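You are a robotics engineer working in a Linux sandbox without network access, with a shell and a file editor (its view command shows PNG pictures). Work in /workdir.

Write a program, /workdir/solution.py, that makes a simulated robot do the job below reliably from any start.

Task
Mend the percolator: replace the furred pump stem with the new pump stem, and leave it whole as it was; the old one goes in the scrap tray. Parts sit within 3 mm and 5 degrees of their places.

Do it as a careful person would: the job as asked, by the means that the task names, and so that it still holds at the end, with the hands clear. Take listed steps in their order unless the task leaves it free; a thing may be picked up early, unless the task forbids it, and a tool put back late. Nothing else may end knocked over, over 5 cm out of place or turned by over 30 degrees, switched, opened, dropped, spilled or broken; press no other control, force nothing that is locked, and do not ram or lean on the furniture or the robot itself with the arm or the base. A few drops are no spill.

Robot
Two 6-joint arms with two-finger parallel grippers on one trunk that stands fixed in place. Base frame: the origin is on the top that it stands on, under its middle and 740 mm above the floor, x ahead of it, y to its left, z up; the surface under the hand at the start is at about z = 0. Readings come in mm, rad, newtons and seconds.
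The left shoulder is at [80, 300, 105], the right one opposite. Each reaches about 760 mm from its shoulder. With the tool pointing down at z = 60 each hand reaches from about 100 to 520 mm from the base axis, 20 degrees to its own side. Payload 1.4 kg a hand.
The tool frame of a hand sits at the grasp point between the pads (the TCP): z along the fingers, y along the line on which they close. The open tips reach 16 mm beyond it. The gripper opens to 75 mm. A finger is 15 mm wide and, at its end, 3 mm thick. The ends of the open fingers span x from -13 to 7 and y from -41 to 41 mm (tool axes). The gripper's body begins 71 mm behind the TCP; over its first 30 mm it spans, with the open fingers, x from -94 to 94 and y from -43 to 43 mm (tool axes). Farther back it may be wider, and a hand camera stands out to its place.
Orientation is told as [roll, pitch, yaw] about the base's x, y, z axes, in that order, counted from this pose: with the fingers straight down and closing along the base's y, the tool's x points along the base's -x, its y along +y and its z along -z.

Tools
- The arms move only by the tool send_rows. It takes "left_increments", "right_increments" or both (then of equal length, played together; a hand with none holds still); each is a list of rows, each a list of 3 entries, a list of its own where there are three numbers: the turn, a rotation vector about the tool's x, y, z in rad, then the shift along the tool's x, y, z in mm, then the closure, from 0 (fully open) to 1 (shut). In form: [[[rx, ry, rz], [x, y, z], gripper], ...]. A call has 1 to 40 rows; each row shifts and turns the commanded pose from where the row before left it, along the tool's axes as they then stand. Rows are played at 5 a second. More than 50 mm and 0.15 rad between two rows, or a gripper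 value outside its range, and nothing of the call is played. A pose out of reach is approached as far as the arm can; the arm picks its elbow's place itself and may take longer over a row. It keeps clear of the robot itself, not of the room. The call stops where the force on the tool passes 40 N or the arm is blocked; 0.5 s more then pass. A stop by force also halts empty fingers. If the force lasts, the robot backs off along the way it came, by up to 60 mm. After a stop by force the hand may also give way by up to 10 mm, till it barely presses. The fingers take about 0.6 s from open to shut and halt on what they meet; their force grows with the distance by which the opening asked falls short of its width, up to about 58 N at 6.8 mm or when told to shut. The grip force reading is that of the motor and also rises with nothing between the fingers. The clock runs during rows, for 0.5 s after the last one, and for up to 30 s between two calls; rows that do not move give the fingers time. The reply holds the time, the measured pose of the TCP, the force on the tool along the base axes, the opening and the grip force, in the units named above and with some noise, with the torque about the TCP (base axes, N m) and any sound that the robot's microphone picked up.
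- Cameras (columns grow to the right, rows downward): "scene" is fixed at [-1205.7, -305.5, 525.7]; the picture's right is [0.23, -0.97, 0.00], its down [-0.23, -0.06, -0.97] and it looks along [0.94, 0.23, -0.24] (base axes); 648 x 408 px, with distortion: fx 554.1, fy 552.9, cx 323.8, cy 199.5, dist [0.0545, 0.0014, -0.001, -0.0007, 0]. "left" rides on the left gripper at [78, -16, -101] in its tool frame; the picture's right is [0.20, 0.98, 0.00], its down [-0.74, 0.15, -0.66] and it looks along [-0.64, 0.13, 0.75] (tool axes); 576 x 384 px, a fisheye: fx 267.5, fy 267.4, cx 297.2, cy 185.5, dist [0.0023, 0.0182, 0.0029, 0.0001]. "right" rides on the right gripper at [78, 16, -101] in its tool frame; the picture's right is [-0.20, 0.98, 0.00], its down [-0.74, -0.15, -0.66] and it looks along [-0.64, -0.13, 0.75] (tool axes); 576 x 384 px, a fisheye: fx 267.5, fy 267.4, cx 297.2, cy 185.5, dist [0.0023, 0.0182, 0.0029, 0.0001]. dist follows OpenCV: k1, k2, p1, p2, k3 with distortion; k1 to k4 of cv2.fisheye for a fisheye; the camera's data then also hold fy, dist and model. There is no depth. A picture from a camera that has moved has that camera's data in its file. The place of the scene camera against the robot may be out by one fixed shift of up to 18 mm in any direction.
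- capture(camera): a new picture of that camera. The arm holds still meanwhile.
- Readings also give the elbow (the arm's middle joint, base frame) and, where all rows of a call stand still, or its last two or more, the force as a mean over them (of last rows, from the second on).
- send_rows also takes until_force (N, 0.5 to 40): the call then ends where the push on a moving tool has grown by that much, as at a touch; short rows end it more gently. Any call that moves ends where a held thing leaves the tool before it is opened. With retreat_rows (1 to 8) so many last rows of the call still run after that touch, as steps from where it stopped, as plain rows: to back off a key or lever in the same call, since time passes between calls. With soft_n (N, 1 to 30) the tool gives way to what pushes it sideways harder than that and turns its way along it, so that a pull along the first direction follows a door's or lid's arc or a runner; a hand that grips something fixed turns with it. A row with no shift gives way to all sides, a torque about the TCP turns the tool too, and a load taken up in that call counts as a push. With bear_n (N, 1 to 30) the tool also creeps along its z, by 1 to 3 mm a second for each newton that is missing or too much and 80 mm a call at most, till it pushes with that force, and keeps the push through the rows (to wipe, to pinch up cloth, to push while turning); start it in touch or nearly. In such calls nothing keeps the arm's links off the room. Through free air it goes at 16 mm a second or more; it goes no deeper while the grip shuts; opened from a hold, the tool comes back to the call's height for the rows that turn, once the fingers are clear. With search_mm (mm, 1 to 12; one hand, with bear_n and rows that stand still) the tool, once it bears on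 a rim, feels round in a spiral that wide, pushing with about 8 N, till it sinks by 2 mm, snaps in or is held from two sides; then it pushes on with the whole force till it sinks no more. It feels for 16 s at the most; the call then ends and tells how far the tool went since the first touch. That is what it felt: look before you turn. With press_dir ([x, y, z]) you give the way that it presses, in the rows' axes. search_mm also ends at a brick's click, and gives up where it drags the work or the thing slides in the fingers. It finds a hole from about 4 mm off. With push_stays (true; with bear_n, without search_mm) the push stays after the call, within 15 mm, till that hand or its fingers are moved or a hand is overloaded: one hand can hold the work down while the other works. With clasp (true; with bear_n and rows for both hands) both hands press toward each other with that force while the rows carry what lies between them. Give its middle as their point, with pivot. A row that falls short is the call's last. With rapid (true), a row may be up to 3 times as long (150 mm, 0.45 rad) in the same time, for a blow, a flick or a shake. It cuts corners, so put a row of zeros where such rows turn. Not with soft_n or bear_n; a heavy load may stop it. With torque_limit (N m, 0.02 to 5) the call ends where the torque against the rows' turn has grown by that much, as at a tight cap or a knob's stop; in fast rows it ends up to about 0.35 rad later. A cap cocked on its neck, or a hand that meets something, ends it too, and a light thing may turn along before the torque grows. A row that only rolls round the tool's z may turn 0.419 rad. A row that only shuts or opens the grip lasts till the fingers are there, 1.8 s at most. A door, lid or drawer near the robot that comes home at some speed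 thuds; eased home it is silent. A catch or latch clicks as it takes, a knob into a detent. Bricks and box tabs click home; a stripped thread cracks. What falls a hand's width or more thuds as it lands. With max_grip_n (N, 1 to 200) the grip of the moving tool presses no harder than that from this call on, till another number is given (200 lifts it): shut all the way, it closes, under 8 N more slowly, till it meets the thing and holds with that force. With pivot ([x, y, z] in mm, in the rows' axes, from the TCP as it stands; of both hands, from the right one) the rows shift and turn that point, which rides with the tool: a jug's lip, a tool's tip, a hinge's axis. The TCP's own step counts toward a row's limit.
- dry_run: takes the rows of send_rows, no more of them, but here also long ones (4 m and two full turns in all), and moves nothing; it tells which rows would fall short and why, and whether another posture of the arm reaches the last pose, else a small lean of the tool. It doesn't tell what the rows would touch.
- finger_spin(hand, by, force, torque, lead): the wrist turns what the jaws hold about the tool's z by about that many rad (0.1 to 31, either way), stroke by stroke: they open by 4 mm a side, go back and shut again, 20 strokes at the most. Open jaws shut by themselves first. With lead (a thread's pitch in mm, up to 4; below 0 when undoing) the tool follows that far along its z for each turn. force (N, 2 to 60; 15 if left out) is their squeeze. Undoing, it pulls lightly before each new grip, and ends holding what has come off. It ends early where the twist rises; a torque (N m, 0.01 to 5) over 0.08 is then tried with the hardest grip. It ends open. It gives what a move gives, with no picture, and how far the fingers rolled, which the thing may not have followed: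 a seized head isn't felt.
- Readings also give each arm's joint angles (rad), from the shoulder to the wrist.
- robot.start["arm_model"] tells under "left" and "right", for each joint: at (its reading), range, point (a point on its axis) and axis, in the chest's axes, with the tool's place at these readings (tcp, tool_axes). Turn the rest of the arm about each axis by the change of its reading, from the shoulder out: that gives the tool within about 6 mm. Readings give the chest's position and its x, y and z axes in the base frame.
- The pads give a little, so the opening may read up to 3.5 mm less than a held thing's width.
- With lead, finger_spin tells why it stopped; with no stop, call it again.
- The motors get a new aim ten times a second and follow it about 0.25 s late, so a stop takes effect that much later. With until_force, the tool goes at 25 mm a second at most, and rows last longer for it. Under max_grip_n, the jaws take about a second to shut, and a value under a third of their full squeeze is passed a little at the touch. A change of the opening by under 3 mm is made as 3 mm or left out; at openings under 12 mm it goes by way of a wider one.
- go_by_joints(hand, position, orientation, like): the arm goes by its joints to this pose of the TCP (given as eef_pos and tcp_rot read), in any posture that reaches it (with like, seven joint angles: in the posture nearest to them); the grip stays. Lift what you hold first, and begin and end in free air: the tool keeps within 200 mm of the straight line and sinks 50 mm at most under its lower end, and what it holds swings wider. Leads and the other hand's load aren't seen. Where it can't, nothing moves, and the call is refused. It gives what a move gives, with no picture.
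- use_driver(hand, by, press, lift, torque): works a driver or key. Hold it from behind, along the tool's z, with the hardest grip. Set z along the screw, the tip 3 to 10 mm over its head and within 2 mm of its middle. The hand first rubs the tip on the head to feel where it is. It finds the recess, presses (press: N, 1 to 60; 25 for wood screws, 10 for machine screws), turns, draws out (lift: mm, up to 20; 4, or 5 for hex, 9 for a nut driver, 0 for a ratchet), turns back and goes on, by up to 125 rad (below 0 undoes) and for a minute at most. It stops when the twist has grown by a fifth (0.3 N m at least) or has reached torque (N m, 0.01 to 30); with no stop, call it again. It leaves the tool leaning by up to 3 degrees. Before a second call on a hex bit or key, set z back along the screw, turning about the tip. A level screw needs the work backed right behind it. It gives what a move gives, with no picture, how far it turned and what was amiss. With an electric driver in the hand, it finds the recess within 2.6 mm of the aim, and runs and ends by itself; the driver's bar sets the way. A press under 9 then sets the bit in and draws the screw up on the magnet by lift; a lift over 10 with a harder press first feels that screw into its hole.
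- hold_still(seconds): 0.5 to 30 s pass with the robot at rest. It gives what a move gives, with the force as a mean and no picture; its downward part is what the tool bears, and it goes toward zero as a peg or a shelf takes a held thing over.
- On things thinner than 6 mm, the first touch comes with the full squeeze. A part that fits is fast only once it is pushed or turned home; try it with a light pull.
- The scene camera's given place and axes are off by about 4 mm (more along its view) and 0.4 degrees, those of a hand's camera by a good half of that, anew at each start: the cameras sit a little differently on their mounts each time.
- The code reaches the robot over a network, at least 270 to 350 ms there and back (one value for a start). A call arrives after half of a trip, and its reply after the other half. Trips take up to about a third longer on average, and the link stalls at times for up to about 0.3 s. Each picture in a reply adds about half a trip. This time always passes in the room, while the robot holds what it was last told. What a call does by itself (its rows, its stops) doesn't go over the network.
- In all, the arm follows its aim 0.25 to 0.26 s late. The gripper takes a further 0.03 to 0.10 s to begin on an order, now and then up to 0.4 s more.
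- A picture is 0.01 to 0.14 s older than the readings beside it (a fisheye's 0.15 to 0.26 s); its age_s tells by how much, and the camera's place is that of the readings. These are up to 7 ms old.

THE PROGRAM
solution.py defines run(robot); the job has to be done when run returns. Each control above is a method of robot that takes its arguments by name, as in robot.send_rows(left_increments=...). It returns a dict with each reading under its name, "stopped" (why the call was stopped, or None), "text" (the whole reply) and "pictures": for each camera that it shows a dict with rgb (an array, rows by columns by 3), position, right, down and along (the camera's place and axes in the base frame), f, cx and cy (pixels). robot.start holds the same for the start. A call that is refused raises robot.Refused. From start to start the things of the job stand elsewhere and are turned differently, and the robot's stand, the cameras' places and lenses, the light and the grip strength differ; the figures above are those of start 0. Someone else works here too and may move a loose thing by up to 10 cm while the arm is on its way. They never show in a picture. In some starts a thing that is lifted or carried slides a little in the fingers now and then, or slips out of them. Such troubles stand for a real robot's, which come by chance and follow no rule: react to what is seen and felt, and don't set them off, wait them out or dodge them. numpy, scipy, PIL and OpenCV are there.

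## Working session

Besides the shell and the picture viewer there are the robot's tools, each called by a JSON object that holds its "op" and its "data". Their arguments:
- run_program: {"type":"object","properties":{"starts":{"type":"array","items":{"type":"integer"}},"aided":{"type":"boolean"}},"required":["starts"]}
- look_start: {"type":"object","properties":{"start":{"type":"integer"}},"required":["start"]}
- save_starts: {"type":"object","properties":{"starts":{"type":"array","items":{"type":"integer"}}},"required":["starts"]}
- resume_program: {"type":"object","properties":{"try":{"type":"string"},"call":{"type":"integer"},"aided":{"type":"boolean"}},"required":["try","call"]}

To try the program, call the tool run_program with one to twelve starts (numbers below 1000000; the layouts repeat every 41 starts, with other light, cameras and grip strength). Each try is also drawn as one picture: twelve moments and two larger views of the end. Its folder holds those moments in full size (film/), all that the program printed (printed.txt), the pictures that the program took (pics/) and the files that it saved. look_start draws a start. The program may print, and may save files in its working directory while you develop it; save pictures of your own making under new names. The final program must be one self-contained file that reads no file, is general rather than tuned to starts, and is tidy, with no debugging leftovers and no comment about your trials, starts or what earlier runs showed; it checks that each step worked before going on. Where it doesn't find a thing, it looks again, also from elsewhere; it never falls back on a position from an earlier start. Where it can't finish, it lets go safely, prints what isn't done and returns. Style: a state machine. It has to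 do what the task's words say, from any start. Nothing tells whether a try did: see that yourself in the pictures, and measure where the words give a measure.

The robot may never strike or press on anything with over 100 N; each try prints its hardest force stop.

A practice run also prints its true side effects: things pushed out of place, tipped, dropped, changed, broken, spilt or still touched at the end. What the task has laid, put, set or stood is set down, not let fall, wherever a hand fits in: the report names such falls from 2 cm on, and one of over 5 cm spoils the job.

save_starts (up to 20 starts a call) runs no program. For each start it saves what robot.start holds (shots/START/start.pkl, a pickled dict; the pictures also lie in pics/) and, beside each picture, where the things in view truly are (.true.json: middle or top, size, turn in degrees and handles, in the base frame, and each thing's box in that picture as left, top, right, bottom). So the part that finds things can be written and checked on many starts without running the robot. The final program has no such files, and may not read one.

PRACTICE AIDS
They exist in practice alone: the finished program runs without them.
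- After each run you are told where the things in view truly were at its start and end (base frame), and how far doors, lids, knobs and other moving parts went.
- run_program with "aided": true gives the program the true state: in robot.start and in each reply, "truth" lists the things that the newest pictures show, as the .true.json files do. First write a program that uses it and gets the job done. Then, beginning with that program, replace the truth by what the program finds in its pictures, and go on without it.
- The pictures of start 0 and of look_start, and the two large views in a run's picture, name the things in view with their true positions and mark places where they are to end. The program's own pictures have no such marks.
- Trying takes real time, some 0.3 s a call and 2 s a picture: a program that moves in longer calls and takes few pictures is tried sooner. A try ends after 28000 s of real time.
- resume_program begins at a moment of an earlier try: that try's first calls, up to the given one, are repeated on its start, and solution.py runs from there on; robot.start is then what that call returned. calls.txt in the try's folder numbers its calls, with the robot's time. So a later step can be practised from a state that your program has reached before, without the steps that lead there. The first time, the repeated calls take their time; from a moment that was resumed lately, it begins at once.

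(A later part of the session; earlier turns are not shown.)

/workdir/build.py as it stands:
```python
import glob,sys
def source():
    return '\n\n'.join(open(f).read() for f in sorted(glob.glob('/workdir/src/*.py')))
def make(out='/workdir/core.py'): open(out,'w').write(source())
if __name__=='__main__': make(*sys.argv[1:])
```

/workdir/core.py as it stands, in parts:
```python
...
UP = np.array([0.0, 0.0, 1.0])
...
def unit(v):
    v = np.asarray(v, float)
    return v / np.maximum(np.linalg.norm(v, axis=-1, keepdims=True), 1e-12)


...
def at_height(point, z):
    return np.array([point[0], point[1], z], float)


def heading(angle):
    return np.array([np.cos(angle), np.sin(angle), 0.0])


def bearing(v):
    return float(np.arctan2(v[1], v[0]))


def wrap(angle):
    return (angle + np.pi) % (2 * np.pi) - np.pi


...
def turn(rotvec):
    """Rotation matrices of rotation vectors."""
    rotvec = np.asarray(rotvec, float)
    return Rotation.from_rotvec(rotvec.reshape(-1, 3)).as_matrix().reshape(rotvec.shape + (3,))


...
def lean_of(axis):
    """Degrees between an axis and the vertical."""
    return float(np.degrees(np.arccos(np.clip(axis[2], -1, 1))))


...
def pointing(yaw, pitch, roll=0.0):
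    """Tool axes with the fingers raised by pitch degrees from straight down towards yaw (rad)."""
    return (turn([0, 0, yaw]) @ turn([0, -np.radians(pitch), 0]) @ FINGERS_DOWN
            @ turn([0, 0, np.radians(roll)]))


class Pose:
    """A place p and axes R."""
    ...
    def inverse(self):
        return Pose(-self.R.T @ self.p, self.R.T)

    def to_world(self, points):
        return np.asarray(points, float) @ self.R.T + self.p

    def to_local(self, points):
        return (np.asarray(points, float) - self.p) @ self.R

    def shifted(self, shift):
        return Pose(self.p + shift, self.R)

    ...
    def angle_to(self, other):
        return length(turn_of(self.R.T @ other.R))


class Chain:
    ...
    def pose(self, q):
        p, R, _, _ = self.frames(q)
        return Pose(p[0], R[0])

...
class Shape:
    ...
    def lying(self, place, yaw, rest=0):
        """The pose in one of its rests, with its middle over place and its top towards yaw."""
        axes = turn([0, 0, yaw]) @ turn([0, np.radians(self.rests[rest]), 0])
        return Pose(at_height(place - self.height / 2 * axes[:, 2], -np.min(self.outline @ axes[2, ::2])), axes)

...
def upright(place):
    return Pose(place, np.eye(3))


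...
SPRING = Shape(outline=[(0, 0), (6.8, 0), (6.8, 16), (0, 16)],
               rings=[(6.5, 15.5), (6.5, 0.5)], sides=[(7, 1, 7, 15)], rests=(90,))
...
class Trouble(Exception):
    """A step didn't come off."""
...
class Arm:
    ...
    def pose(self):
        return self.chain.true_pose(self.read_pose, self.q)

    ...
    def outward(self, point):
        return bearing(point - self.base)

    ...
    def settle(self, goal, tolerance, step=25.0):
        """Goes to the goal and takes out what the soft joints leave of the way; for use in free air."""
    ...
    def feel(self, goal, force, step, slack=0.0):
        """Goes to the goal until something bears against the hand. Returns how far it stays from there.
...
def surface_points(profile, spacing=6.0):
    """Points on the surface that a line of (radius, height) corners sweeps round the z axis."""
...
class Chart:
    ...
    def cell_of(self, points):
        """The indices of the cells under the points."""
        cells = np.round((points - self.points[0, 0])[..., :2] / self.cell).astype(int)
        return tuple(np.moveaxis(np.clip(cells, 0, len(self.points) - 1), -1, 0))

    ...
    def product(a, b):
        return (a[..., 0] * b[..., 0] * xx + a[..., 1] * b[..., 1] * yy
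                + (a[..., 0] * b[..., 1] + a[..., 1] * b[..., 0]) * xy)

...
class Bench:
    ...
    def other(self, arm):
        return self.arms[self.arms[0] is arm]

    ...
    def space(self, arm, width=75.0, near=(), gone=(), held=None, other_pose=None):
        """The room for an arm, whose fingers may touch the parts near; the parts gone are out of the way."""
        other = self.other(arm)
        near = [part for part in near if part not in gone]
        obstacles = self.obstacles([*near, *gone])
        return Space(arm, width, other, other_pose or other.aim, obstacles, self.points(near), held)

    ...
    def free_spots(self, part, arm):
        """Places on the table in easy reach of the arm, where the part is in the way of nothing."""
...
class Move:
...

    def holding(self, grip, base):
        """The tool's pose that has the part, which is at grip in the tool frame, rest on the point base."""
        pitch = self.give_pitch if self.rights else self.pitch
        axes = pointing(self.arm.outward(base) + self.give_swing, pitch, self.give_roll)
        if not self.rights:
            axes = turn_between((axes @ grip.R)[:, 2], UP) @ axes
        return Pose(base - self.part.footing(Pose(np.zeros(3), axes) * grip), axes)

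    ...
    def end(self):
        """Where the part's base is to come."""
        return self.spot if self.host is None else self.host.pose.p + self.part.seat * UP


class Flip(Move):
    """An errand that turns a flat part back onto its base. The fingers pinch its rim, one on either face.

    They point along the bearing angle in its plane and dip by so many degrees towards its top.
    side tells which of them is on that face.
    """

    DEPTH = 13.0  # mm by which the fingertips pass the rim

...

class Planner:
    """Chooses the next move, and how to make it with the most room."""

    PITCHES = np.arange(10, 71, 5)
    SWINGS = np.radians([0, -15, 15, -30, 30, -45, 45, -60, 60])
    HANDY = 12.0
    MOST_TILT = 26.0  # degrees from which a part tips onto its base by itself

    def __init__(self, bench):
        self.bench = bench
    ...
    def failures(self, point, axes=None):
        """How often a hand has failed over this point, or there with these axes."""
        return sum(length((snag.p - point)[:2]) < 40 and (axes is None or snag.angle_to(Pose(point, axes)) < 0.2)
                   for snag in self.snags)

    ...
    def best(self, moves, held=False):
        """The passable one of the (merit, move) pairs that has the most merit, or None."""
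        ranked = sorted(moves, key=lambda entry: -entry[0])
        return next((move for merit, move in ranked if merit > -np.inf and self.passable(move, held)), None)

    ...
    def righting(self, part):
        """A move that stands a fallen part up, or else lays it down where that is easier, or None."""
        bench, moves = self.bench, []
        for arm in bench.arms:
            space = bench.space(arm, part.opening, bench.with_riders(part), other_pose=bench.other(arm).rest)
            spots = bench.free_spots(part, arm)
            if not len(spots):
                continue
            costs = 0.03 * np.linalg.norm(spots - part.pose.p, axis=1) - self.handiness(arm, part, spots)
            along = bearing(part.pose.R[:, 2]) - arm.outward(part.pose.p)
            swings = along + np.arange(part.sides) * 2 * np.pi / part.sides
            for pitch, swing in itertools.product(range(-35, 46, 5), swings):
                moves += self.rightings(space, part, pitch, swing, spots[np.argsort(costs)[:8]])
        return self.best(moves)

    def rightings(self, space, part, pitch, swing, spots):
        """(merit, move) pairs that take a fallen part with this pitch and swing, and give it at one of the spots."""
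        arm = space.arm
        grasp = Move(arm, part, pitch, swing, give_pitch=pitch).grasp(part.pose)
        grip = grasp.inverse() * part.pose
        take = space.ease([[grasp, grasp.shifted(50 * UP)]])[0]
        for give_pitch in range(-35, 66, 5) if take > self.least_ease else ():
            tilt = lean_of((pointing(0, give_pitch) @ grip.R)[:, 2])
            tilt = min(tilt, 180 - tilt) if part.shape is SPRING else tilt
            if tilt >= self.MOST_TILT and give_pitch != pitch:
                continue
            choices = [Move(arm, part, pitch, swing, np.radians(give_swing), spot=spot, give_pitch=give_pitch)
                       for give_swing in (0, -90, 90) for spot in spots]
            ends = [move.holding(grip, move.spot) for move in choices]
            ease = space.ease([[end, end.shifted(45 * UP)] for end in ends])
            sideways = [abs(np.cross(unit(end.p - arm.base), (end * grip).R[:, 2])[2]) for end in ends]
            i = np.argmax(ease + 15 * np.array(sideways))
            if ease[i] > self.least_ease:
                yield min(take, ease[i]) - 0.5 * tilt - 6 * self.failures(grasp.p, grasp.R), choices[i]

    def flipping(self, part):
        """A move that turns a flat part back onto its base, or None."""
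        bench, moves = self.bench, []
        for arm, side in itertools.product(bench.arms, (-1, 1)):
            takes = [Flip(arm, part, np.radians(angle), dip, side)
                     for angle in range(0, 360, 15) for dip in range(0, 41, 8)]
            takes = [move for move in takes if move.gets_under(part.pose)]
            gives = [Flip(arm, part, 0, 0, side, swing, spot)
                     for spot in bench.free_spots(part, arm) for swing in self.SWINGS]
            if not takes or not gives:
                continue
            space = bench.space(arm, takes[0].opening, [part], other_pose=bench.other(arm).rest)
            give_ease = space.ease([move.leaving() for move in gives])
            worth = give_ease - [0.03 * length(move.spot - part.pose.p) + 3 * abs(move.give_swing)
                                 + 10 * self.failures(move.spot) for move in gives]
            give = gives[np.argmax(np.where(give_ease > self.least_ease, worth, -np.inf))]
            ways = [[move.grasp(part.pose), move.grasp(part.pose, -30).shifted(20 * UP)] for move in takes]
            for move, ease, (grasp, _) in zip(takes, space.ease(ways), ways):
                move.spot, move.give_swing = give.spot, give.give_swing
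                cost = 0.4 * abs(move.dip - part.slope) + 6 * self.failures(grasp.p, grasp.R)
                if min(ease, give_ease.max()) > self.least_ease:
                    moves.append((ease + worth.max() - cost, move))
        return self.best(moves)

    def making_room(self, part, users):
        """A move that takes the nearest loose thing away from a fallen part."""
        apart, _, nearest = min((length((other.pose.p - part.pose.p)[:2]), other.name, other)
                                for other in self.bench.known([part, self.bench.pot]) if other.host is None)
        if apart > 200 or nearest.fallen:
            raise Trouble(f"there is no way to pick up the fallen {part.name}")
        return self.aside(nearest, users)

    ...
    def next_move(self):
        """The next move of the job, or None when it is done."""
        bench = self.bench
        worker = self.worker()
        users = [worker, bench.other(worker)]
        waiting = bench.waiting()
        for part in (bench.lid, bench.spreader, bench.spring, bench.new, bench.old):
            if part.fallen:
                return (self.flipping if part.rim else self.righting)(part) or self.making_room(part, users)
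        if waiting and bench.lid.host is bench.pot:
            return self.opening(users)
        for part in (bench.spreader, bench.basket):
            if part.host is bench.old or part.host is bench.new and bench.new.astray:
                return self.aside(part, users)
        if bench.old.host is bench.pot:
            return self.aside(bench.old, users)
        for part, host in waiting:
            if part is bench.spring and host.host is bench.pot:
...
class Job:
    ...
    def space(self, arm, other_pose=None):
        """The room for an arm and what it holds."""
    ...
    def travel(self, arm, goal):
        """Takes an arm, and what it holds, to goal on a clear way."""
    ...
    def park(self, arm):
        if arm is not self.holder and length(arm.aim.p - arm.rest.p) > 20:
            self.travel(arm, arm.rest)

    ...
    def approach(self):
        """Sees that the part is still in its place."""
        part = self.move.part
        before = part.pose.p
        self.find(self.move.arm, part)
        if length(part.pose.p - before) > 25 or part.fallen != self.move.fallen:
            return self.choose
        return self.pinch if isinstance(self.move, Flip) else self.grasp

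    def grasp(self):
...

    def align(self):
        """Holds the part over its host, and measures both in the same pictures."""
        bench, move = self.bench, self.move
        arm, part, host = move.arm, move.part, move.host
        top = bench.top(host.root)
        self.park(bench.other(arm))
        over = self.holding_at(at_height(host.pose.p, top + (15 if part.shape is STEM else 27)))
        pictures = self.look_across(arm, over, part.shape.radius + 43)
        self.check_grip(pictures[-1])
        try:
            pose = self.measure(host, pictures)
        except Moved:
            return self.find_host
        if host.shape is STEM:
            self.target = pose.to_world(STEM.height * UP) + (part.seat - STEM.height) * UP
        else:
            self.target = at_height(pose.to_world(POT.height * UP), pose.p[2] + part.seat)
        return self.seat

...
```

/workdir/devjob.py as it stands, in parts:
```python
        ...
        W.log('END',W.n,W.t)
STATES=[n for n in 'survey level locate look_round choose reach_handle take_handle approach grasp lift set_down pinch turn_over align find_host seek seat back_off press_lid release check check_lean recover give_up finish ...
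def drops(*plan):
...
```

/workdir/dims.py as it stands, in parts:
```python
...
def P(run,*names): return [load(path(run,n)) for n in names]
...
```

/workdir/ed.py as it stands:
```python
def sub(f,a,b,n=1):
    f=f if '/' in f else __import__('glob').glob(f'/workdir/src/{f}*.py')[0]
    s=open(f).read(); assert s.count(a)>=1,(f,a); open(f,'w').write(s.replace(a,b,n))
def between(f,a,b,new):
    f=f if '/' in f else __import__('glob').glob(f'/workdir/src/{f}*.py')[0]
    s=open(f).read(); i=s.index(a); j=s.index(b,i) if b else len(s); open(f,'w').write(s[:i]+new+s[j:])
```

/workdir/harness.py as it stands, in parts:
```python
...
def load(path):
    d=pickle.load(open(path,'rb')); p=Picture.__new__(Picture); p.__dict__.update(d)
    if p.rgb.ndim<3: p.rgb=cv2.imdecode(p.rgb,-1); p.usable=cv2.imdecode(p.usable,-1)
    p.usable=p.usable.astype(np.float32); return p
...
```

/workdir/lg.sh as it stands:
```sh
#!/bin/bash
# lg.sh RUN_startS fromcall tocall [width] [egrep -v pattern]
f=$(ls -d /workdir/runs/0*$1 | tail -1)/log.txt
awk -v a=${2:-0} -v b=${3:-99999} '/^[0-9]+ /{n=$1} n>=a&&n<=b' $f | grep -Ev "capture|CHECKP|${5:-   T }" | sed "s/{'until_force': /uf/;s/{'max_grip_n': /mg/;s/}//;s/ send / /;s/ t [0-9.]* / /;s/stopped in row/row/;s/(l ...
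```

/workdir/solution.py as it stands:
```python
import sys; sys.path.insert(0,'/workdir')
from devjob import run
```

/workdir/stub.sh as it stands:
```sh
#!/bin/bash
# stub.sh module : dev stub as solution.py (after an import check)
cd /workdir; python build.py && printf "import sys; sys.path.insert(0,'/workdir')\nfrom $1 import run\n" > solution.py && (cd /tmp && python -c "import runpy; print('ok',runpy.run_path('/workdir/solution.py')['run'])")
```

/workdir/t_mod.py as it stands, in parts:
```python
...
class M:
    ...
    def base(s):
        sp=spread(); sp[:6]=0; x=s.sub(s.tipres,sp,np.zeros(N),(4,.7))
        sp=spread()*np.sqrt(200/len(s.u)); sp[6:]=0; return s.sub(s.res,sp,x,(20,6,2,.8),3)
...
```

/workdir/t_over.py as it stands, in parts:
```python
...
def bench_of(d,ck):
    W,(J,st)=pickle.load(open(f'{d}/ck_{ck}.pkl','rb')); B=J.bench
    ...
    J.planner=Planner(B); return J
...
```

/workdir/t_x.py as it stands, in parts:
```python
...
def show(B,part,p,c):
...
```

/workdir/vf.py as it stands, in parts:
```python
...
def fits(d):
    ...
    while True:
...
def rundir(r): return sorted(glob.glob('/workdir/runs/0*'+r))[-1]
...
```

```bash
cd /workdir && cat > e_tmp.py <<'E'
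from ed import *
sub('55','''class Planner:
''','''class Shove(Move):
    """An errand that pushes a fallen part along the table towards the bearing angle, to make room for a hand on it.

    The fingers point that way, or with facing -1 the other.
    """

    WAY = 130.0  # mm that the fingers go

    def __init__(self, arm, part, angle, facing, pitch):
        super().__init__(arm, part, pitch, angle, give_pitch=pitch)
        self.opening = min(1.1 * part.shape.radius, 50)
        self.way, self.axes = heading(angle), pointing(bearing(facing * heading(angle)), pitch)

    def grasp(self, pose):
        """The tool's pose with the fingertips just over the table, behind the part at pose."""
        centre = at_height(pose.to_world(0.3 * self.part.shape.height * UP), 0)
        points = pose.to_world(self.part.surface) - centre
        ahead = points[np.abs(points @ np.cross(UP, self.way)) < self.opening / 2 + 16] @ self.way
        return Pose(centre + (ahead.min() - 22) * self.way + 6 * UP - 16 * self.axes[:, 2], self.axes)

    def stroke(self, pose):
        """The tool's poses from over its start to over its end."""
        start = self.grasp(pose)
        low = [start.shifted(along * self.way) for along in np.linspace(0, self.WAY, 5)]
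        return [start.shifted(60 * UP), *low, low[-1].shifted(50 * UP - 15 * self.way)]


class Planner:
''')
sub('55','''    def making_room(self''','''    def shoving(self, part):
        """A move that pushes a fallen part away from what hems it in, or None."""
        bench, moves = self.bench, []
        obstacles, points = cKDTree(bench.obstacles([part])), part.pose.to_world(part.surface)
        spots = cKDTree(np.concatenate([bench.free_spots(part, arm) for arm in bench.arms]))
        worths = {}
        for angle in np.radians(range(0, 360, 10)):
            places = [points + along * heading(angle) for along in np.arange(0, Shove.WAY - 15, 10)]
            gaps = [obstacles.query(place)[0].min() for place in places]
            on_table = np.all(bench.free_radius[bench.chart.cell_of(places[-1])] > 10)
            if on_table and min(gaps) > min(gaps[0] - 2, 15):
                worths[angle] = 0.2 * min(gaps[-1], 100) - 0.1 * spots.query(places[-1].mean(axis=0))[0]
        for arm in bench.arms if worths else ():
            choices = [Shove(arm, part, *choice) for choice in itertools.product(worths, (-1, 1), range(0, 61, 15))]
            strokes = [move.stroke(part.pose) for move in choices]
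            rest, width = bench.other(arm).rest, choices[0].opening
            ease = np.minimum(bench.space(arm, width, other_pose=rest).ease([stroke[:2] for stroke in strokes]),
                              bench.space(arm, width, gone=[part], other_pose=rest).ease(strokes))
            moves += [(room + worths[move.take_swing] - 6 * self.failures(stroke[1].p, move.axes), move)
                      for move, stroke, room in zip(choices, strokes, ease) if room > self.least_ease]
        return max(moves, key=lambda entry: entry[0], default=(0, None))[1]

    def making_room(self''')
sub('55','''                return (self.flipping if part.rim else self.righting)(part) or self.making_room(part, users)
''','''                righting = self.flipping if part.rim else self.righting
                return righting(part) or self.shoving(part) or self.making_room(part, users)
''')
sub('60','''        return self.pinch if isinstance(self.move, Flip) else self.grasp
''','''        return {Move: self.grasp, Flip: self.pinch, Shove: self.shove}[type(self.move)]
''')
sub('60','''    def align(self):''','''    def shove(self):
        """Pushes a fallen part along the table with the fingertips; it is then sought anew."""
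        move = self.move
        arm, part = move.arm, move.part
        self.park(self.bench.other(arm))
        arm.closure = 1 - move.opening / 75
        over, start, *_, end, away = move.stroke(part.pose)
        self.travel(arm, over)
        arm.settle(over, 1.5)
        part.lost = True
        if arm.feel(start, 5, 6) > 8:
            raise Trouble(f"the hand met something at the {part.name}")
        arm.move(start.shifted(max(arm.aim.p[2] - start.p[2], 0) * UP))
        short = arm.feel(end, 6, 6)
        part.place = part.place.shifted(max(move.WAY - short - 20, 0) * move.way)
        arm.move(away.shifted(-short * move.way), step=10)
        return self.choose

    def align(self):''')
E
python e_tmp.py; sed -i "s/set_down pinch turn_over/set_down pinch shove turn_over/" devjob.py; python build.py core.py; cat > t_sh.py <<'E'
"""t_sh.py RUN ck part n : fallen parts near the pot"""
from t_over import *
J=bench_of(rundir(sys.argv[1]),sys.argv[2]); B=J.bench; P=J.planner; part=getattr(B,sys.argv[3]); rng=np.random.default_rng(1)
for a in J.arms: a.aim=a.rest
if int(sys.argv[4])==0:
    t=time.time(); m=P.shoving(part); print(time.time()-t, m and (m.arm.side,np.degrees(m.take_swing),m.pitch,m.axes[:,2])); part.place=part.place.shifted(110*m.way); print(P.righting(part)); sys.exit()
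for p in B.parts:
    if p.fallen and p is not part: p.place=upright(np.array([500,200,0.]))
part.host=None; R=P.flipping if part.rim else P.righting
for i in range(int(sys.argv[4])):
    while True:
        ang=rng.uniform(-np.pi,np.pi); d=rng.uniform(60,170); yaw=rng.uniform(-np.pi,np.pi)
        part.place=part.shape.lying(B.pot.pose.p+d*heading(ang),yaw,0)
        g=cKDTree(B.obstacles([part])).query(part.pose.to_world(part.surface))[0].min()
        if 3.5<g<40 and np.hypot(*(part.pose.to_world(part.surface)-B.pot.pose.p)[:,:2].T).min()>58: break
    t=time.time(); r=R(part); s='ang %.0f d %.0f gap %.0f yaw %.0f '%(np.degrees(ang),d,g,np.degrees(yaw))+('RIGHT' if r else '-')
    for k in range(3):
        if r: break
        m=P.shoving(part)
        if m is None: s+=' no shove'; break
        part.place=part.place.shifted(108*m.way); r=R(part); s+=' shove %s %.0f p%d %s'%(m.arm.side,np.degrees(m.take_swing),m.pitch*np.sign(m.axes[:,2]@m.way+1e-6),'RIGHT' if r else '-')
    print(s,'%.0fs'%(time.time()-t),flush=True)
E
python t_sh.py 72_start231 192 new 0; (timeout 250 python t_sh.py 72_start231 192 new 14 > /tmp/a.txt &  timeout 250 python t_sh.py 72_start231 192 lid 14 > /tmp/b.txt; wait); cat /tmp/a.txt; echo; cat /tmp/b.txt
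```

```text
0.7991676330566406 None
ang 4 d 165 gap 25 yaw -128 - no shove 1s
ang 118 d 105 gap 14 yaw 18 RIGHT 1s
ang -170 d 143 gap 19 yaw 14 RIGHT 2s
ang 166 d 140 gap 28 yaw 15 RIGHT 1s
ang -166 d 118 gap 8 yaw -15 RIGHT 2s
ang -158 d 131 gap 25 yaw 127 - no shove 0s
ang 33 d 89 gap 25 yaw 122 - no shove 1s
ang 3 d 116 gap 4 yaw 91 - no shove 1s
ang 130 d 156 gap 14 yaw -10 RIGHT 1s
ang 142 d 106 gap 19 yaw 32 RIGHT 1s
ang -92 d 145 gap 4 yaw -104 - no shove 1s
ang -142 d 130 gap 36 yaw -43 - no shove 1s
ang -57 d 120 gap 8 yaw -109 - no shove 1s
ang 179 d 87 gap 15 yaw -88 - no shove 1s

ang 162 d 94 gap 11 yaw -28 RIGHT 2s
ang -170 d 143 gap 15 yaw 14 RIGHT 1s
ang -107 d 89 gap 5 yaw 90 RIGHT 5s
ang 166 d 140 gap 34 yaw 15 RIGHT 1s
ang 3 d 116 gap 7 yaw 91 - no shove 1s
ang 130 d 156 gap 27 yaw -10 RIGHT 1s
ang 142 d 106 gap 5 yaw 32 RIGHT 2s
ang -171 d 134 gap 15 yaw 151 RIGHT 2s
ang 132 d 130 gap 15 yaw 112 RIGHT 2s
ang 170 d 145 gap 33 yaw 105 RIGHT 2s
ang 167 d 104 gap 7 yaw -74 RIGHT 5s
ang 45 d 136 gap 7 yaw 8 RIGHT 2s
ang 130 d 141 gap 26 yaw 37 RIGHT 1s
ang -124 d 116 gap 8 yaw -128 RIGHT 1sTraceback (most recent call last):
  File "/workdir/t_sh.py", line 6, in <module>
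    t=time.time(); m=P.shoving(part); print(time.time()-t, m and (m.arm.side,np.degrees(m.take_swing),m.pitch,m.axes[:,2])); part.place=part.place.shifted(110*m.way); print(P.righting(part)); sys.exit()
                                                                                                                                                               ^^^^^
AttributeError: 'NoneType' object has no attribute 'way'
```

```bash
cd /workdir && cat > t_sh2.py <<'E'
from t_over import *
J=bench_of(rundir('72_start231'),192); bench=B=J.bench; P=J.planner; part=B.new
obstacles, points = cKDTree(bench.obstacles([part])), part.pose.to_world(part.surface)
print(P.least_ease,B.pot.pose.p,np.degrees(B.handle_bearing),part.pose.p,part.pose.R[:,2])
for angle in np.radians(range(0, 360, 15)):
    places = [points + along * heading(angle) for along in np.arange(0, Shove.WAY - 15, 10)]
    gaps = [obstacles.query(place)[0].min() for place in places]
    s='%.0f %s free %.0f'%(np.degrees(angle),np.round(gaps[::2]),bench.free_radius[bench.chart.cell_of(places[-1])].min())
    for arm in B.arms:
        choices = [Shove(arm, part, angle,*c) for c in itertools.product((-1, 1), range(0, 61, 15))]
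        strokes = [move.stroke(part.pose) for move in choices]
        rest, width = bench.other(arm).rest, choices[0].opening
        s+=' | %.0f %.0f'%(bench.space(arm, width, other_pose=rest).ease([stroke[:2] for stroke in strokes]).max(),bench.space(arm, width, gone=[part], other_pose=rest).ease(strokes).max())
    print(s)
E
python t_sh2.py
```

```text
6.0 [352.7 114.5  -2.7] -156.94246884091814 [232.2  94.   27.9] [ 0.7  0.7 -0.2]
0 [5. 1. 1. 1. 1. 1.] free 89 | 20 -13 | 21 -13
15 [5. 1. 1. 1. 1. 1.] free 119 | 20 -10 | 20 -10
30 [5. 2. 1. 1. 1. 1.] free 142 | 14 -15 | 14 -13
45 [5. 4. 7. 1. 1. 1.] free 171 | -2 -19 | 6 -21
60 [ 5.  9. 12.  1.  1.  1.] free 176 | -8 -17 | -1 -19
75 [ 5. 13.  8.  1.  1.  1.] free 152 | -10 -18 | -5 -16
90 [ 5. 17.  7.  1.  1.  1.] free 120 | -10 -10 | -4 -20
105 [ 5. 20. 12.  0.  1.  2.] free 96 | -13 -13 | -4 -23
120 [ 5. 22. 19. 11.  9. 13.] free 64 | -13 -13 | -19 -23
135 [ 5. 23. 29. 27. 29. 37.] free 51 | -12 -20 | -16 -20
150 [ 5. 23. 39. 42. 49. 57.] free 45 | -10 -9 | -50 -50
165 [ 5. 24. 43. 57. 67. 69.] free 66 | -11 -11 | -11 -14
180 [ 5. 23. 39. 54. 70. 79.] free 89 | -13 -13 | -13 -13
195 [ 5. 21. 31. 43. 50. 57.] free 74 | -12 -13 | -13 -13
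210 [ 5. 16. 22. 30. 29. 33.] free 45 | -12 -20 | -25 -21
225 [ 5. 11. 12. 16. 10.  7.] free 18 | -16 -18 | -23 -21
240 [5. 6. 3. 2. 8. 1.] free 0 | 0 -17 | -25 -21
255 [5. 3. 2. 1. 0. 1.] free 0 | 10 -14 | -12 -18
270 [5. 2. 1. 1. 1. 2.] free 0 | 16 -10 | -11 -22
285 [5. 1. 1. 2. 1. 1.] free 23 | 16 -15 | -16 -20
300 [5. 1. 1. 1. 0. 2.] free 45 | 16 -19 | -10 -26
315 [5. 0. 1. 1. 1. 1.] free 51 | 5 -16 | -10 -21
330 [5. 1. 1. 1. 1. 1.] free 54 | 11 -13 | -17 -27
345 [5. 1. 1. 1. 1. 1.] free 68 | 18 -12 | 8 -19
```

```bash
cd /workdir && cat > e_tmp.py <<'E'
from ed import *
between('55','class Shove(Move):','class Planner:','')
between('55','    def shoving(self','    def making_room(self','')
sub('55','''                righting = self.flipping if part.rim else self.righting
                return righting(part) or self.shoving(part) or self.making_room(part, users)
''','''                return (self.flipping if part.rim else self.righting)(part) or self.making_room(part, users)
''')
sub('60','''        return {Move: self.grasp, Flip: self.pinch, Shove: self.shove}[type(self.move)]
''','''        return self.pinch if isinstance(self.move, Flip) else self.grasp
''')
between('60','    def shove(self):','    def align(self):','')
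E
python e_tmp.py; python build.py /tmp/x.py; diff /tmp/x.py good_068.py; grep -n "def pointing" -A10 src/10_geometry.py; grep -n "waists" src/*.py
```

```text
1259c1259
<         self.spreader = Part("spreader plate", SPREADER, width=19.8, floor=3.5, pad=6, force=25, seat=111, lead=0.4,
---
>         self.spreader = Part("spreader plate", SPREADER, width=19.8, floor=3.5, pad=6, force=25, seat=111, lead=0.8,
1261,1262c1261,1262
<         self.basket = Part("basket", BASKET, width=12.6, floor=22, pad=8, force=30, seat=71, lead=0.8)
<         self.spring = Part("spring", SPRING, width=13.0, floor=2.5, pad=11, force=15, pitch=35, seat=55, lead=2.2,
---
>         self.basket = Part("basket", BASKET, width=12.6, floor=22, pad=8, force=30, seat=71, lead=1.6)
>         self.spring = Part("spring", SPRING, width=13.0, floor=2.5, pad=11, force=15, pitch=35, seat=55, lead=2.8,
1761,1762c1761
< # Shifts of the aim (mm outward, sideways) from one try at a seat to the next.
< NUDGES = [(0, 0), (-2.2, 0), (2.2, 0), (-4.4, 0), (-1.8, -2.8), (-1.8, 2.8), (1.8, -2.8), (1.8, 2.8), (4.4, 0)]
---
> NUDGES = [(0, 0), (-2.2, 0), (2.2, 0), (-4.4, 0), (4.4, 0), (0, 2.2), (0, -2.2), (0, 0)]  # mm outward, sideways
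57:def pointing(yaw, pitch, roll=0.0):
58-    """Tool axes with the fingers raised by pitch degrees from straight down towards yaw (rad)."""
59-    return (turn([0, 0, yaw]) @ turn([0, -np.radians(pitch), 0]) @ FINGERS_DOWN
60-            @ turn([0, 0, np.radians(roll)]))
61-
62-
63-class Pose:
64-    """A place p and axes R."""
65-
66-    def __init__(self, p, R):
67-        self.p, self.R = np.array(p, float), np.array(R, float)
src/50_bench.py:6:    lead: how far outward of its host's axis it is aimed; waists: how far from its base it may be taken when it lies;
src/50_bench.py:11:                 waists=(), rim=0.0, slope=0.0):
src/50_bench.py:14:        self.waists, self.rim, self.slope = waists, rim, slope
src/50_bench.py:43:        self.lost, self.astray, self.waists = self.astray, True, self.waists[::-1]
src/50_bench.py:68:                           waists=(8,))
src/50_bench.py:70:                                   waists=(66, 104)) for name in ("furred stem", "new stem"))
src/50_bench.py:184:        if part.waists:
src/55_plan.py:19:            base = at_height(pose.to_world(part.waists[0] * UP), 2.5 - part.floor)
```

```bash
cd /workdir && cat > e_tmp.py <<'E'
from ed import *
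between('55','''    def grasp(self, pose):
        """The tool's pose on the part where it stands or lies''','    def holding(self','''    def grasp(self, pose):
        """The tool's pose on the part where it stands at pose."""
        return self.part.grasp(pose.p, self.arm.outward(pose.p) + self.take_swing, self.pitch)

''')
sub('55','''class Flip(Move):''','''class Righting(Move):
    """An errand that takes a long part as it lies, at a waist so far from its base.

    The hand leans round the part's axis by tilt degrees.
    """

    def __init__(self, arm, part, pitch, take_swing, waist, tilt, give_pitch=0, give_swing=0.0, spot=None):
        super().__init__(arm, part, pitch, take_swing, give_swing, spot=spot, give_pitch=give_pitch)
        self.waist, self.tilt = waist, tilt

    def giving(self, pitch, swing, spot):
        return Righting(self.arm, self.part, self.pitch, self.take_swing, self.waist, self.tilt, pitch, swing, spot)

    def grasp(self, pose):
        """The tool's pose on the part where it lies at pose, with the lower fingertip just over the table."""
        part, yaw = self.part, self.arm.outward(pose.p) + self.take_swing
        yaw += wrap(part.sides * (bearing(pose.R[:, 2]) - yaw)) / part.sides
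        waist, lean = pose.to_world(self.waist * UP), turn(np.radians(self.tilt) * pose.R[:, 2])
        grasp = Pose(waist, lean) * part.grasp(at_height(waist, -part.floor), yaw, self.pitch).shifted(-waist)
        tips = grasp.to_world([(x, side * (self.opening / 2 + 3), 16) for x in (6, -4) for side in (-1, 1)])
        return grasp.shifted(lean[:, 2] / lean[2, 2] * (2.5 - tips[:, 2].min()))

    def reaches(self, pose):
        """Whether the fingertips come far enough round the part."""
        tip = pose.to_local(self.grasp(pose).to_world([1, 0, 16]))
        return self.tilt == 0 or np.dot(tip[:2], unit(pose.R[2, :2])) < -4


class Flip(Move):''')
between('55','''            for pitch, swing in itertools.product(range(-35, 46, 5), swings):''','''    def flipping(self''','''            for pitch, swing in itertools.product(range(-35, 46, 5), swings):
                moves += self.rightings(space, *self.taking(space, part, pitch, swing), spots[np.argsort(costs)[:8]])
        return self.best(moves)

    def taking(self, space, part, pitch, swing):
        """The merit of the best way to take a fallen part with this pitch and swing, and that move."""
        moves = [Righting(space.arm, part, pitch, swing, waist, tilt)
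                 for waist in part.waists for tilt in (0, -18, 18, -35, 35)]
        moves = [move for move in moves if move.reaches(part.pose)]
        grasps = [move.grasp(part.pose) for move in moves]
        ease = space.ease([[grasp, grasp.shifted(50 * UP)] for grasp in grasps])
        costs = [0.3 * abs(move.tilt) + 10 * (move.waist != part.waists[0]) + 6 * self.failures(grasp.p, grasp.R)
                 for move, grasp in zip(moves, grasps)]
        merits = np.where(ease > self.least_ease, ease - costs, -np.inf)
        return merits.max(), moves[merits.argmax()]

    def rightings(self, space, merit, taking, spots):
        """(merit, move) pairs that take a fallen part as that move does, and give it at one of the spots."""
        arm, part = space.arm, taking.part
        grip = taking.grasp(part.pose).inverse() * part.pose
        for give_pitch in range(-35, 66, 5) if merit > -np.inf else ():
            tilt = lean_of((pointing(0, give_pitch) @ grip.R)[:, 2])
            tilt = min(tilt, 180 - tilt) if part.shape is SPRING else tilt
            if tilt >= self.MOST_TILT and give_pitch != taking.pitch:
                continue
            choices = [taking.giving(give_pitch, swing, spot) for swing in np.radians([0, -90, 90]) for spot in spots]
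            ends = [move.holding(grip, move.spot) for move in choices]
            ease = space.ease([[end, end.shifted(45 * UP)] for end in ends])
            sideways = [abs(np.cross(unit(end.p - arm.base), (end * grip).R[:, 2])[2]) for end in ends]
            i = np.argmax(ease + 15 * np.array(sideways))
            if ease[i] > self.least_ease:
                yield min(merit, ease[i]) - 0.5 * tilt, choices[i]

''')
sub('50','waists=(66, 104))','waists=(66, 38, 104))')
E
python e_tmp.py; python build.py core.py; grep -n "def to_world" -A4 src/10_geometry.py; sed -i 's/m=P.shoving(part); print(time.time()-t, m and.*/m=P.righting(part); print(time.time()-t,m and show(m)); sys.exit()/' t_sh.py; python - <<'E'
s=open('t_sh.py').read()
a=s.index("    for k in range(3):"); b=s.index("    print(s,")
s=s[:a]+"    if r and not part.rim: s+=' '+show(r)\n"+s[b:]
s=s.replace("for a in J.arms:","show=lambda m:'%s pitch %d give %d waist %d tilt %d'%(m.arm.side,m.pitch,m.give_pitch,m.waist,m.tilt)\nfor a in J.arms:")
open('t_sh.py','w').write(s)
E
python t_sh.py 72_start231 192 new 0; (timeout 250 python t_sh.py 72_start231 192 new 14 > /tmp/a.txt &  timeout 250 python t_sh.py 72_start231 192 spring 14 > /tmp/b.txt; wait); cat /tmp/a.txt; echo; cat /tmp/b.txt
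```

```text
75:    def to_world(self, points):
76-        return np.asarray(points, float) @ self.R.T + self.p
77-
78-    def to_local(self, points):
79-        return (np.asarray(points, float) - self.p) @ self.R
1.8142807483673096 left pitch -30 give 55 waist 38 tilt -35
ang 4 d 165 gap 25 yaw -128 RIGHT left pitch -25 give -25 waist 66 tilt 18 6s
ang 118 d 105 gap 14 yaw 18 RIGHT left pitch -30 give -30 waist 38 tilt 0 3s
ang -170 d 143 gap 19 yaw 14 RIGHT left pitch -15 give -15 waist 66 tilt -18 2s
ang 166 d 140 gap 28 yaw 15 RIGHT left pitch -15 give 65 waist 66 tilt -35 1s
ang -166 d 118 gap 8 yaw -15 RIGHT right pitch 35 give 35 waist 38 tilt 0 16s
ang -158 d 131 gap 25 yaw 127 RIGHT left pitch 45 give -35 waist 104 tilt 0 3s
ang 33 d 89 gap 25 yaw 122 - 1s
ang 3 d 116 gap 4 yaw 91 - 38s
ang 130 d 156 gap 14 yaw -10 RIGHT left pitch 0 give 0 waist 66 tilt 0 1s
ang 142 d 106 gap 19 yaw 32 RIGHT left pitch -15 give -15 waist 66 tilt -18 1s
ang -92 d 145 gap 4 yaw -104 - 4s
ang -142 d 130 gap 36 yaw -43 RIGHT right pitch -15 give 65 waist 66 tilt 18 2s
ang -57 d 120 gap 8 yaw -109 - 1s
ang 179 d 87 gap 15 yaw -88 RIGHT left pitch -25 give -25 waist 66 tilt 18 14s

ang 4 d 165 gap 35 yaw -128 - 2s
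ang 162 d 94 gap 29 yaw -28 RIGHT left pitch 40 give -35 waist 8 tilt 0 3s
ang 118 d 105 gap 26 yaw 18 RIGHT left pitch -35 give 40 waist 8 tilt 0 3s
ang -17 d 75 gap 9 yaw -35 - 2s
ang -107 d 89 gap 23 yaw 90 - 2s
ang -79 d 113 gap 28 yaw 173 - 2s
ang -80 d 78 gap 12 yaw 169 - 2s
ang 6 d 73 gap 6 yaw 44 - 2s
ang -166 d 118 gap 30 yaw -15 RIGHT right pitch -35 give 40 waist 8 tilt 0 5s
ang -158 d 131 gap 39 yaw 127 RIGHT left pitch -30 give -30 waist 8 tilt 0 3s
ang 33 d 89 gap 25 yaw 122 RIGHT left pitch -25 give -25 waist 8 tilt 0 6s
ang -127 d 150 gap 31 yaw 66 RIGHT right pitch 30 give -35 waist 8 tilt 0 2s
ang 103 d 81 gap 16 yaw 109 - 2s
ang -111 d 69 gap 4 yaw 128 - 2s
```

```bash
cd /workdir && sed -i "s/set_down pinch shove turn_over/set_down pinch turn_over/" devjob.py; ./stub.sh devjob; echo '{"ck":"runs/072_start231/ck_192.pkl","stop":3,"state":"choose","do":"J.troubles=4"}' > conf.json; grep -n "give_pitch\|\.rights" src/*.py | cut -c1-170
```

```text
ok <function run at 0x7f8fa03349a0>
src/55_plan.py:5:    It keeps its pitch, unless a give_pitch is to right a fallen part.
src/55_plan.py:8:    def __init__(self, arm, part, pitch, take_swing, give_swing=0.0, host=None, spot=None, give_pitch=None):
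src/55_plan.py:10:        self.pitch, self.take_swing, self.give_swing, self.give_pitch = pitch, take_swing, give_swing, give_pitch
src/55_plan.py:11:        self.rights, self.fallen = give_pitch is not None, part.fallen
src/55_plan.py:21:        pitch = self.give_pitch if self.rights else self.pitch
src/55_plan.py:23:        if not self.rights:
src/55_plan.py:39:    def __init__(self, arm, part, pitch, take_swing, waist, tilt, give_pitch=0, give_swing=0.0, spot=None):
src/55_plan.py:40:        super().__init__(arm, part, pitch, take_swing, give_swing, spot=spot, give_pitch=give_pitch)
src/55_plan.py:71:        super().__init__(arm, part, None, angle, give_swing, spot=spot, give_pitch=60)
src/55_plan.py:238:        for give_pitch in range(-35, 66, 5) if merit > -np.inf else ():
src/55_plan.py:239:            tilt = lean_of((pointing(0, give_pitch) @ grip.R)[:, 2])
src/55_plan.py:241:            if tilt >= self.MOST_TILT and give_pitch != taking.pitch:
src/55_plan.py:243:            choices = [taking.giving(give_pitch, swing, spot) for swing in np.radians([0, -90, 90]) for spot in spots]
src/60_job.py:355:        self.troubles += self.move.rights
src/60_job.py:428:        if move.rights:
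src/60_job.py:431:        if part.shape is SPRING and not move.rights:
src/60_job.py:485:        if not move.rights and (not short or self.footing()[2] > move.spot[2] + 10):
src/60_job.py:670:        if not move.rights:
```

{"op": "resume_program", "data": {"try": "072_start231", "call": 192, "aided": true}}

```text
start 231: the program ran to its end; ended at 560 s after 35 calls; force stops 0; side effects: none; picture: runs/073_start231/film.png
truly, at the start (base frame, mm): percolator pot middle [350.0, 108.0, 63.0], turned -157.0 degrees; new pump stem middle [39.0, 105.0, 69.0], turned 107.0 degrees; percolator lid middle [355.0, 111.0, 143.0], turned -157.0 degrees; perc scrap top [177.0, -106.0, 4.0], turned -135.0 degrees; coffee can middle [262.0, -474.0, 70.0], turned -145.0 degrees; scrap tray middle [177.0, -106.0, 14.0], turned -135.0 degrees; percolator leaflet middle [556.0, -18.0, 133.0], turned -143.0 degrees
truly, at the end (base frame, mm): percolator pot middle [349.0, 110.0, 63.0], turned -158.0 degrees; new pump stem middle [279.0, 138.0, 17.0], turned -42.0 degrees; grounds basket middle [338.0, 279.0, 20.0], turned -128.0 degrees; spreader plate middle [230.0, 519.0, 8.0], turned -60.0 degrees; percolator lid middle [353.0, 433.0, 24.0], turned -92.0 degrees; furred pump stem middle [440.0, 326.0, 69.0], turned -122.0 degrees; perc scrap top [177.0, -106.0, 4.0], turned -135.0 degrees; coffee can middle [262.0, -474.0, 70.0], turned -145.0 degrees; scrap tray middle [177.0, -106.0, 14.0], turned -135.0 degrees; percolator leaflet middle [556.0, -18.0, 133.0], turned -143.0 degrees
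grasp: the hand met something at the new stem
grasp: the hand met something at the new stem
grasp: the hand met something at the new stem
Not done: the spring isn't seated on the new stem; the new stem isn't seated on the pot; the basket isn't seated on the new stem; the spreader plate isn't seated on the new stem; the lid isn't seated on the pot; the furred stem isn't in the scrap tray
```

```bash
cd /workdir && ./lg.sh 73_start231 1 1000 190 "XXX" | sed -E 's/^   T .*(percopot [^|]*).*(newstem [^|]*).*/   T \1 \2/' | head -70
```

```text
193 l 14  [218.1,186.8,193.5] F [0.3,-0.5,0.6] w 74.9 0.0
   sight new stem reach 130 - | true ([279.0,138.0,17.0],101)
195 l 4  [278.1,144.1,189.7] F [-0.8,-0.1,-0.2] w 74.9 0.0
   sight new stem reach 130 - | true ([279.0,138.0,17.0],101)
197 l 8  [153.3,238.7,227.6] F [0.3,0.2,0.6] w 74.9 0.1
   sight new stem reach 130 [279.5 142.9  12.6] yaw 47 lean 104 | true ([279.0,138.0,17.0],101)
== grasp call 198
199 l 2  [152.6,238.5,227.8] F [-0.1,0.2,-0.2] w 29.9 0.2
200 l 25  [251.1,121.1,73.3] F [-0.4,-1.1,0.2] w 29.9 0.0
   fit_lyin STEM [228.5  91.7  29.5] lean [38.8 40.7] q 0.56 err [-50.5 -46.3  61.5] tilt 101
202 l 1  [247.9,118.4,73.6] F [0.7,0.0,0.3] w 29.9 0.1
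203 l 8 uf5 [248.3,117.0,39.5] F [0.6,0.9,0.9] w 29.8 0.1 row 8 TOUCH
204 l 2 uf5 [247.6,116.8,39.6] F [0.5,1.0,-0.1] w 29.9 0.0 row 2 TOUCH
   feel short 8.0
!!  grasp Trouble('the hand met something at the new stem')
   T percopot [349.0,110.0] [0.0,125.0] t0  newstem [279.0,138.0] [-32.0,65.0] t101 
== recover call 204
205 l 15 uf10 [245.4,114.9,181.3] F [0.3,-0.4,-0.6] w 29.9 0.1
   T percopot [349.0,110.0] [0.0,125.0] t0  newstem [279.0,138.0] [-32.0,65.0] t101 
== choose call 205
== approach call 205 left new stem -> [126.4  33.2   0. ] pitch -35 55 swings [95.4  0. ]
206 l 17  [217.0,186.6,191.5] F [0.3,-0.2,0.7] w 74.8 0.1
   sight new stem reach 130 [278.8 142.4  14.3] yaw 46 lean 102 | true ([279.0,138.0,17.0],101)
== grasp call 207
208 l 2  [216.8,186.4,191.5] F [0.7,0.0,-0.6] w 29.8 0.0
209 l 17  [251.0,120.7,73.5] F [0.5,0.1,0.2] w 29.8 0.1
   fit_lyin STEM [228.2  92.1  28.6] lean [38.9 40.7] q 0.58 err [-50.8 -45.9  60.6] tilt 101
211 l 1  [247.3,117.7,74.3] F [1.2,0.6,-0.1] w 29.8 0.1
212 l 8 uf5 [247.8,117.5,38.8] F [0.0,0.7,1.0] w 29.6 0.0 row 8 TOUCH
213 l 2 uf5 [247.9,117.5,38.9] F [-0.8,-0.4,0.4] w 29.6 0.1 row 2 TOUCH
   feel short 7.3
!!  grasp Trouble('the hand met something at the new stem')
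   T percopot [349.0,110.0] [0.0,125.0] t0  newstem [279.0,138.0] [-32.0,65.0] t101 
== recover call 213
214 l 15 uf10 [246.5,115.4,183.0] F [-0.4,0.1,-0.2] w 29.8 0.0
   T percopot [349.0,110.0] [0.0,125.0] t0  newstem [279.0,138.0] [-32.0,65.0] t101 
== choose call 214
== approach call 214 left new stem -> [126.4  33.2   0. ] pitch -35 55 swings [95.4  0. ]
215 l 17  [218.6,186.5,193.7] F [0.5,0.1,1.4] w 75.0 0.0
   sight new stem reach 130 - | true ([279.0,138.0,17.0],101)
217 l 4  [278.0,143.2,190.1] F [-0.8,1.6,-0.3] w 75.0 0.0
   sight new stem reach 130 - | true ([279.0,138.0,17.0],101)
219 l 8  [153.6,239.0,227.7] F [0.1,-0.1,1.1] w 75.0 0.0
   sight new stem reach 130 [278.2 144.6  13.8] yaw 48 lean 103 | true ([279.0,138.0,17.0],101)
== grasp call 220
221 l 2  [153.4,239.0,226.8] F [-0.3,0.5,-0.5] w 30.0 0.1
222 l 25  [249.8,120.5,74.1] F [0.2,0.0,1.3] w 30.0 0.1
   fit_lyin STEM [233.1  93.9  29.9] lean [38.  41.4] q 0.48 err [-45.9 -44.1  61.9] tilt 101
224 l 1  [250.8,121.0,73.4] F [0.4,-0.3,-0.3] w 30.0 0.1
225 l 8 uf5 [251.3,120.2,40.3] F [0.6,0.2,-0.8] w 30.0 0.1 row 8 TOUCH
226 l 2 uf5 [251.5,120.4,40.4] F [0.2,0.3,0.4] w 30.0 0.1 row 2 TOUCH
   feel short 9.2
!!  grasp Trouble('the hand met something at the new stem')
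   T percopot [349.0,110.0] [0.0,125.0] t0  newstem [279.0,138.0] [-32.0,65.0] t101 
== recover call 226
227 l 15 uf10 [250.4,119.8,180.9] F [-0.2,-0.8,-0.5] w 30.0 0.1
   T percopot [349.0,110.0] [0.0,125.0] t0  newstem [279.0,138.0] [-32.0,65.0] t101 
   T percopot [349.0,110.0] [0.0,125.0] t0  newstem [279.0,138.0] [-32.0,65.0] t101 
END 227 559.5
```

```bash
cd /workdir && python vf.py 73_start231 2 1 380 201:STEM 201:raw 2>&1 | tail -3; ls runs/073_start231/film; cat vf.py | head -40
```

```text
00_0s.png
01_19s.png
02_43s.png
03_63s.png
04_126s.png
05_157s.png
06_204s.png
07_248s.png
08_318s.png
09_384s.png
10_484s.png
11_560s.png
"""vf.py RUN_startS cols zoom size call[:SHAPE] ... : pictures with the fits made on them -> v/m.png (zoom 0: whole picture)"""
import sys,glob,core
from dims import *
def fits(d):
    F=[];f=open(d+'/fits.pkl','rb')
    while True:
        try: F.append(pickle.load(f))
        except EOFError: return F
def rundir(r): return sorted(glob.glob('/workdir/runs/0*'+r))[-1]
if __name__=='__main__':
    k=float(sys.argv[3]);size=int(sys.argv[4]);O=[];L=[]
    for a in sys.argv[5:]:
        d=rundir(sys.argv[1])
        if '/' in a: r,a=a.split('/'); d=rundir(r)
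        n,*w=a.split(':');p=load(f'{d}/p/{n}.pkl')
        items=[(getattr(core,s),pose) for c,_,s,pose,q in fits(d) if c==int(n)] if 'raw' not in w else []
        if not size or not items:
            im=cv2.resize(np.ascontiguousarray(p.rgb[:,:,::-1]),None,fx=k,fy=k,interpolation=cv2.INTER_CUBIC)
            for i,(sh,pose) in enumerate(items):
                for u in p.project(pose.to_world(visible_edges(sh,pose,p,[])[0])): cv2.circle(im,tuple(((u+.5)*k*8-4).astype(int).tolist()),6,[(0,0,255),(0,255,255),(255,0,255)][i%3],-1,cv2.LINE_AA,3)
            im=np.ascontiguousarray(im[::-1,::-1])
            if size: c=np.array(im.shape[1::-1])*[.5,.68]; x,y=(c-size*k/2).astype(int); y=min(y,im.shape[0]-int(size*k)); im=im[y:y+int(size*k),x:x+int(size*k)]
            O.append(im)
        else:
            if w: items.sort(key=lambda it:it[0] is not getattr(core,w[0]))
            O.append(draw(p,items,int(k),size))
        L.append(a)
    montage(O,'v/m.png',int(sys.argv[2]),1,L)
```

View /workdir/v/m.png

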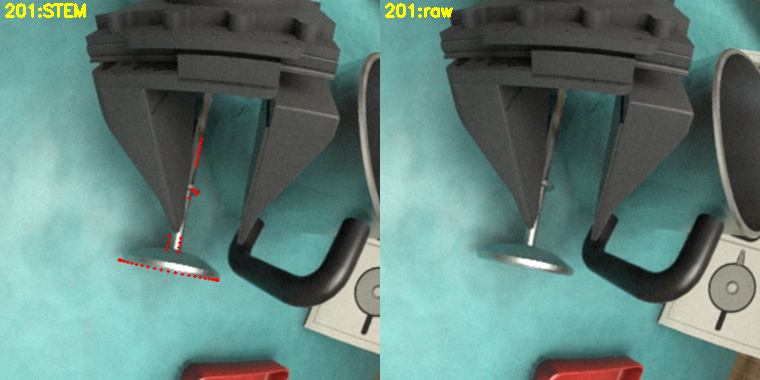

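```bash
cd /workdir && cat > probe2.py <<'E'
def run(robot):
    for cam in ('left','scene'): r=robot.capture(camera=cam)
    print(r['text'][:900])
E
cp probe2.py solution.py; cat > t_tmp.py <<'E'
from t_over import *
from vf import fits
d=rundir('73_start231'); W,(J,st)=pickle.load(open(f'{d}/ck_204.pkl','rb')); m=J.move; a=m.arm; B=J.bench
pose=[p for c,_,s,p,q in fits(d) if c==201][0]; g=m.grasp(pose)
print(m.pitch,m.tilt,m.waist,'goal',g.p,'pose',a.pose.p,'read',a.read_pose.p,np.degrees(a.pose.angle_to(g)))
for P,n in((g,'goal'),(a.pose,'at')):
  for side in(-1,1):
    pts=P.to_world(np.array(FINGER_SOLIDS[0]+FINGER_SOLIDS[1],float)*[1,side,1]+[0,side*15,0])
    print(n,side,'z',pts[:,2].round(),'stem gap',cKDTree(pose.to_world(surface_points(STEM.outline,1.5))).query(pts)[0].round())
E
python t_tmp.py
```

```text
-35 -35 38 goal [253.6 121.2  25.2] pose [252.7 120.   33. ] read [247.6 116.8  39.6] 0.4710335390039184
goal -1 z [26. 28. 21. 22. 37. 40. 27. 29. 37. 40. 27. 73. 87. 41. 99. 85.] stem gap [14. 16. 16. 18. 13. 19.  7. 10. 13. 19.  7. 50. 61. 31. 75. 66.]
goal 1 z [ 9.  8.  4.  3. 20. 17. 10.  9. 20. 17. 10. 56. 42. 24. 54. 68.] stem gap [14. 16. 16. 18. 13. 19.  7. 10. 13. 19.  7. 50. 61. 31. 75. 66.]
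at -1 z [ 34.  36.  29.  30.  45.  48.  35.  37.  45.  48.  35.  81.  95.  48. 107.  93.] stem gap [15. 16. 17. 19. 20. 23. 13. 16. 20. 23. 13. 57. 64. 38. 79. 72.]
at 1 z [17. 15. 12. 11. 28. 25. 18. 16. 28. 25. 18. 64. 50. 31. 62. 76.] stem gap [ 7. 10.  9. 11. 13. 17.  6.  8. 13. 17.  6. 55. 61. 35. 76. 71.]
```

{"op": "resume_program", "data": {"try": "073_start231", "call": 204, "aided": true}}

```text
start 231: the program ran to its end; ended at 491 s after 2 calls; force stops 0; side effects: none; picture: runs/074_start231/film.png
truly, at the start (base frame, mm): percolator pot middle [350.0, 108.0, 63.0], turned -157.0 degrees; new pump stem middle [39.0, 105.0, 69.0], turned 107.0 degrees; percolator lid middle [355.0, 111.0, 143.0], turned -157.0 degrees; perc scrap top [177.0, -106.0, 4.0], turned -135.0 degrees; coffee can middle [262.0, -474.0, 70.0], turned -145.0 degrees; scrap tray middle [177.0, -106.0, 14.0], turned -135.0 degrees; percolator leaflet middle [556.0, -18.0, 133.0], turned -143.0 degrees
truly, at the end (base frame, mm): percolator pot middle [349.0, 110.0, 63.0], turned -158.0 degrees; new pump stem middle [279.0, 138.0, 17.0], turned -42.0 degrees; basket spring middle [440.0, 325.0, 63.0], turned -122.0 degrees; grounds basket middle [338.0, 279.0, 20.0], turned -128.0 degrees; spreader plate middle [230.0, 519.0, 8.0], turned -60.0 degrees; percolator lid middle [353.0, 433.0, 24.0], turned -92.0 degrees; furred pump stem middle [440.0, 326.0, 69.0], turned -122.0 degrees; perc scrap top [177.0, -106.0, 4.0], turned -135.0 degrees; coffee can middle [262.0, -474.0, 70.0], turned -145.0 degrees; scrap tray middle [177.0, -106.0, 14.0], turned -135.0 degrees; percolator leaflet middle [556.0, -18.0, 133.0], turned -143.0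 degrees
taken
```

```bash
cd /workdir && ls runs/074_start231/pics | tail -4; python - <<'E'
import cv2,glob,numpy as np
f=sorted(glob.glob('/workdir/runs/074_start231/pics/*left.png'))[-1]; s=sorted(glob.glob('/workdir/runs/074_start231/pics/*scene.png'))[-1]
a=cv2.resize(cv2.imread(f)[::-1,::-1][100:340,170:410],None,fx=3,fy=3,interpolation=cv2.INTER_CUBIC); b=cv2.resize(cv2.imread(s)[160:280,240:360],None,fx=6,fy=6,interpolation=cv2.INTER_CUBIC)
cv2.imwrite('/workdir/v/m.png',np.hstack([a,b]))
E
```

```text
243_left.json
243_left.png
244_scene.json
244_scene.png
```

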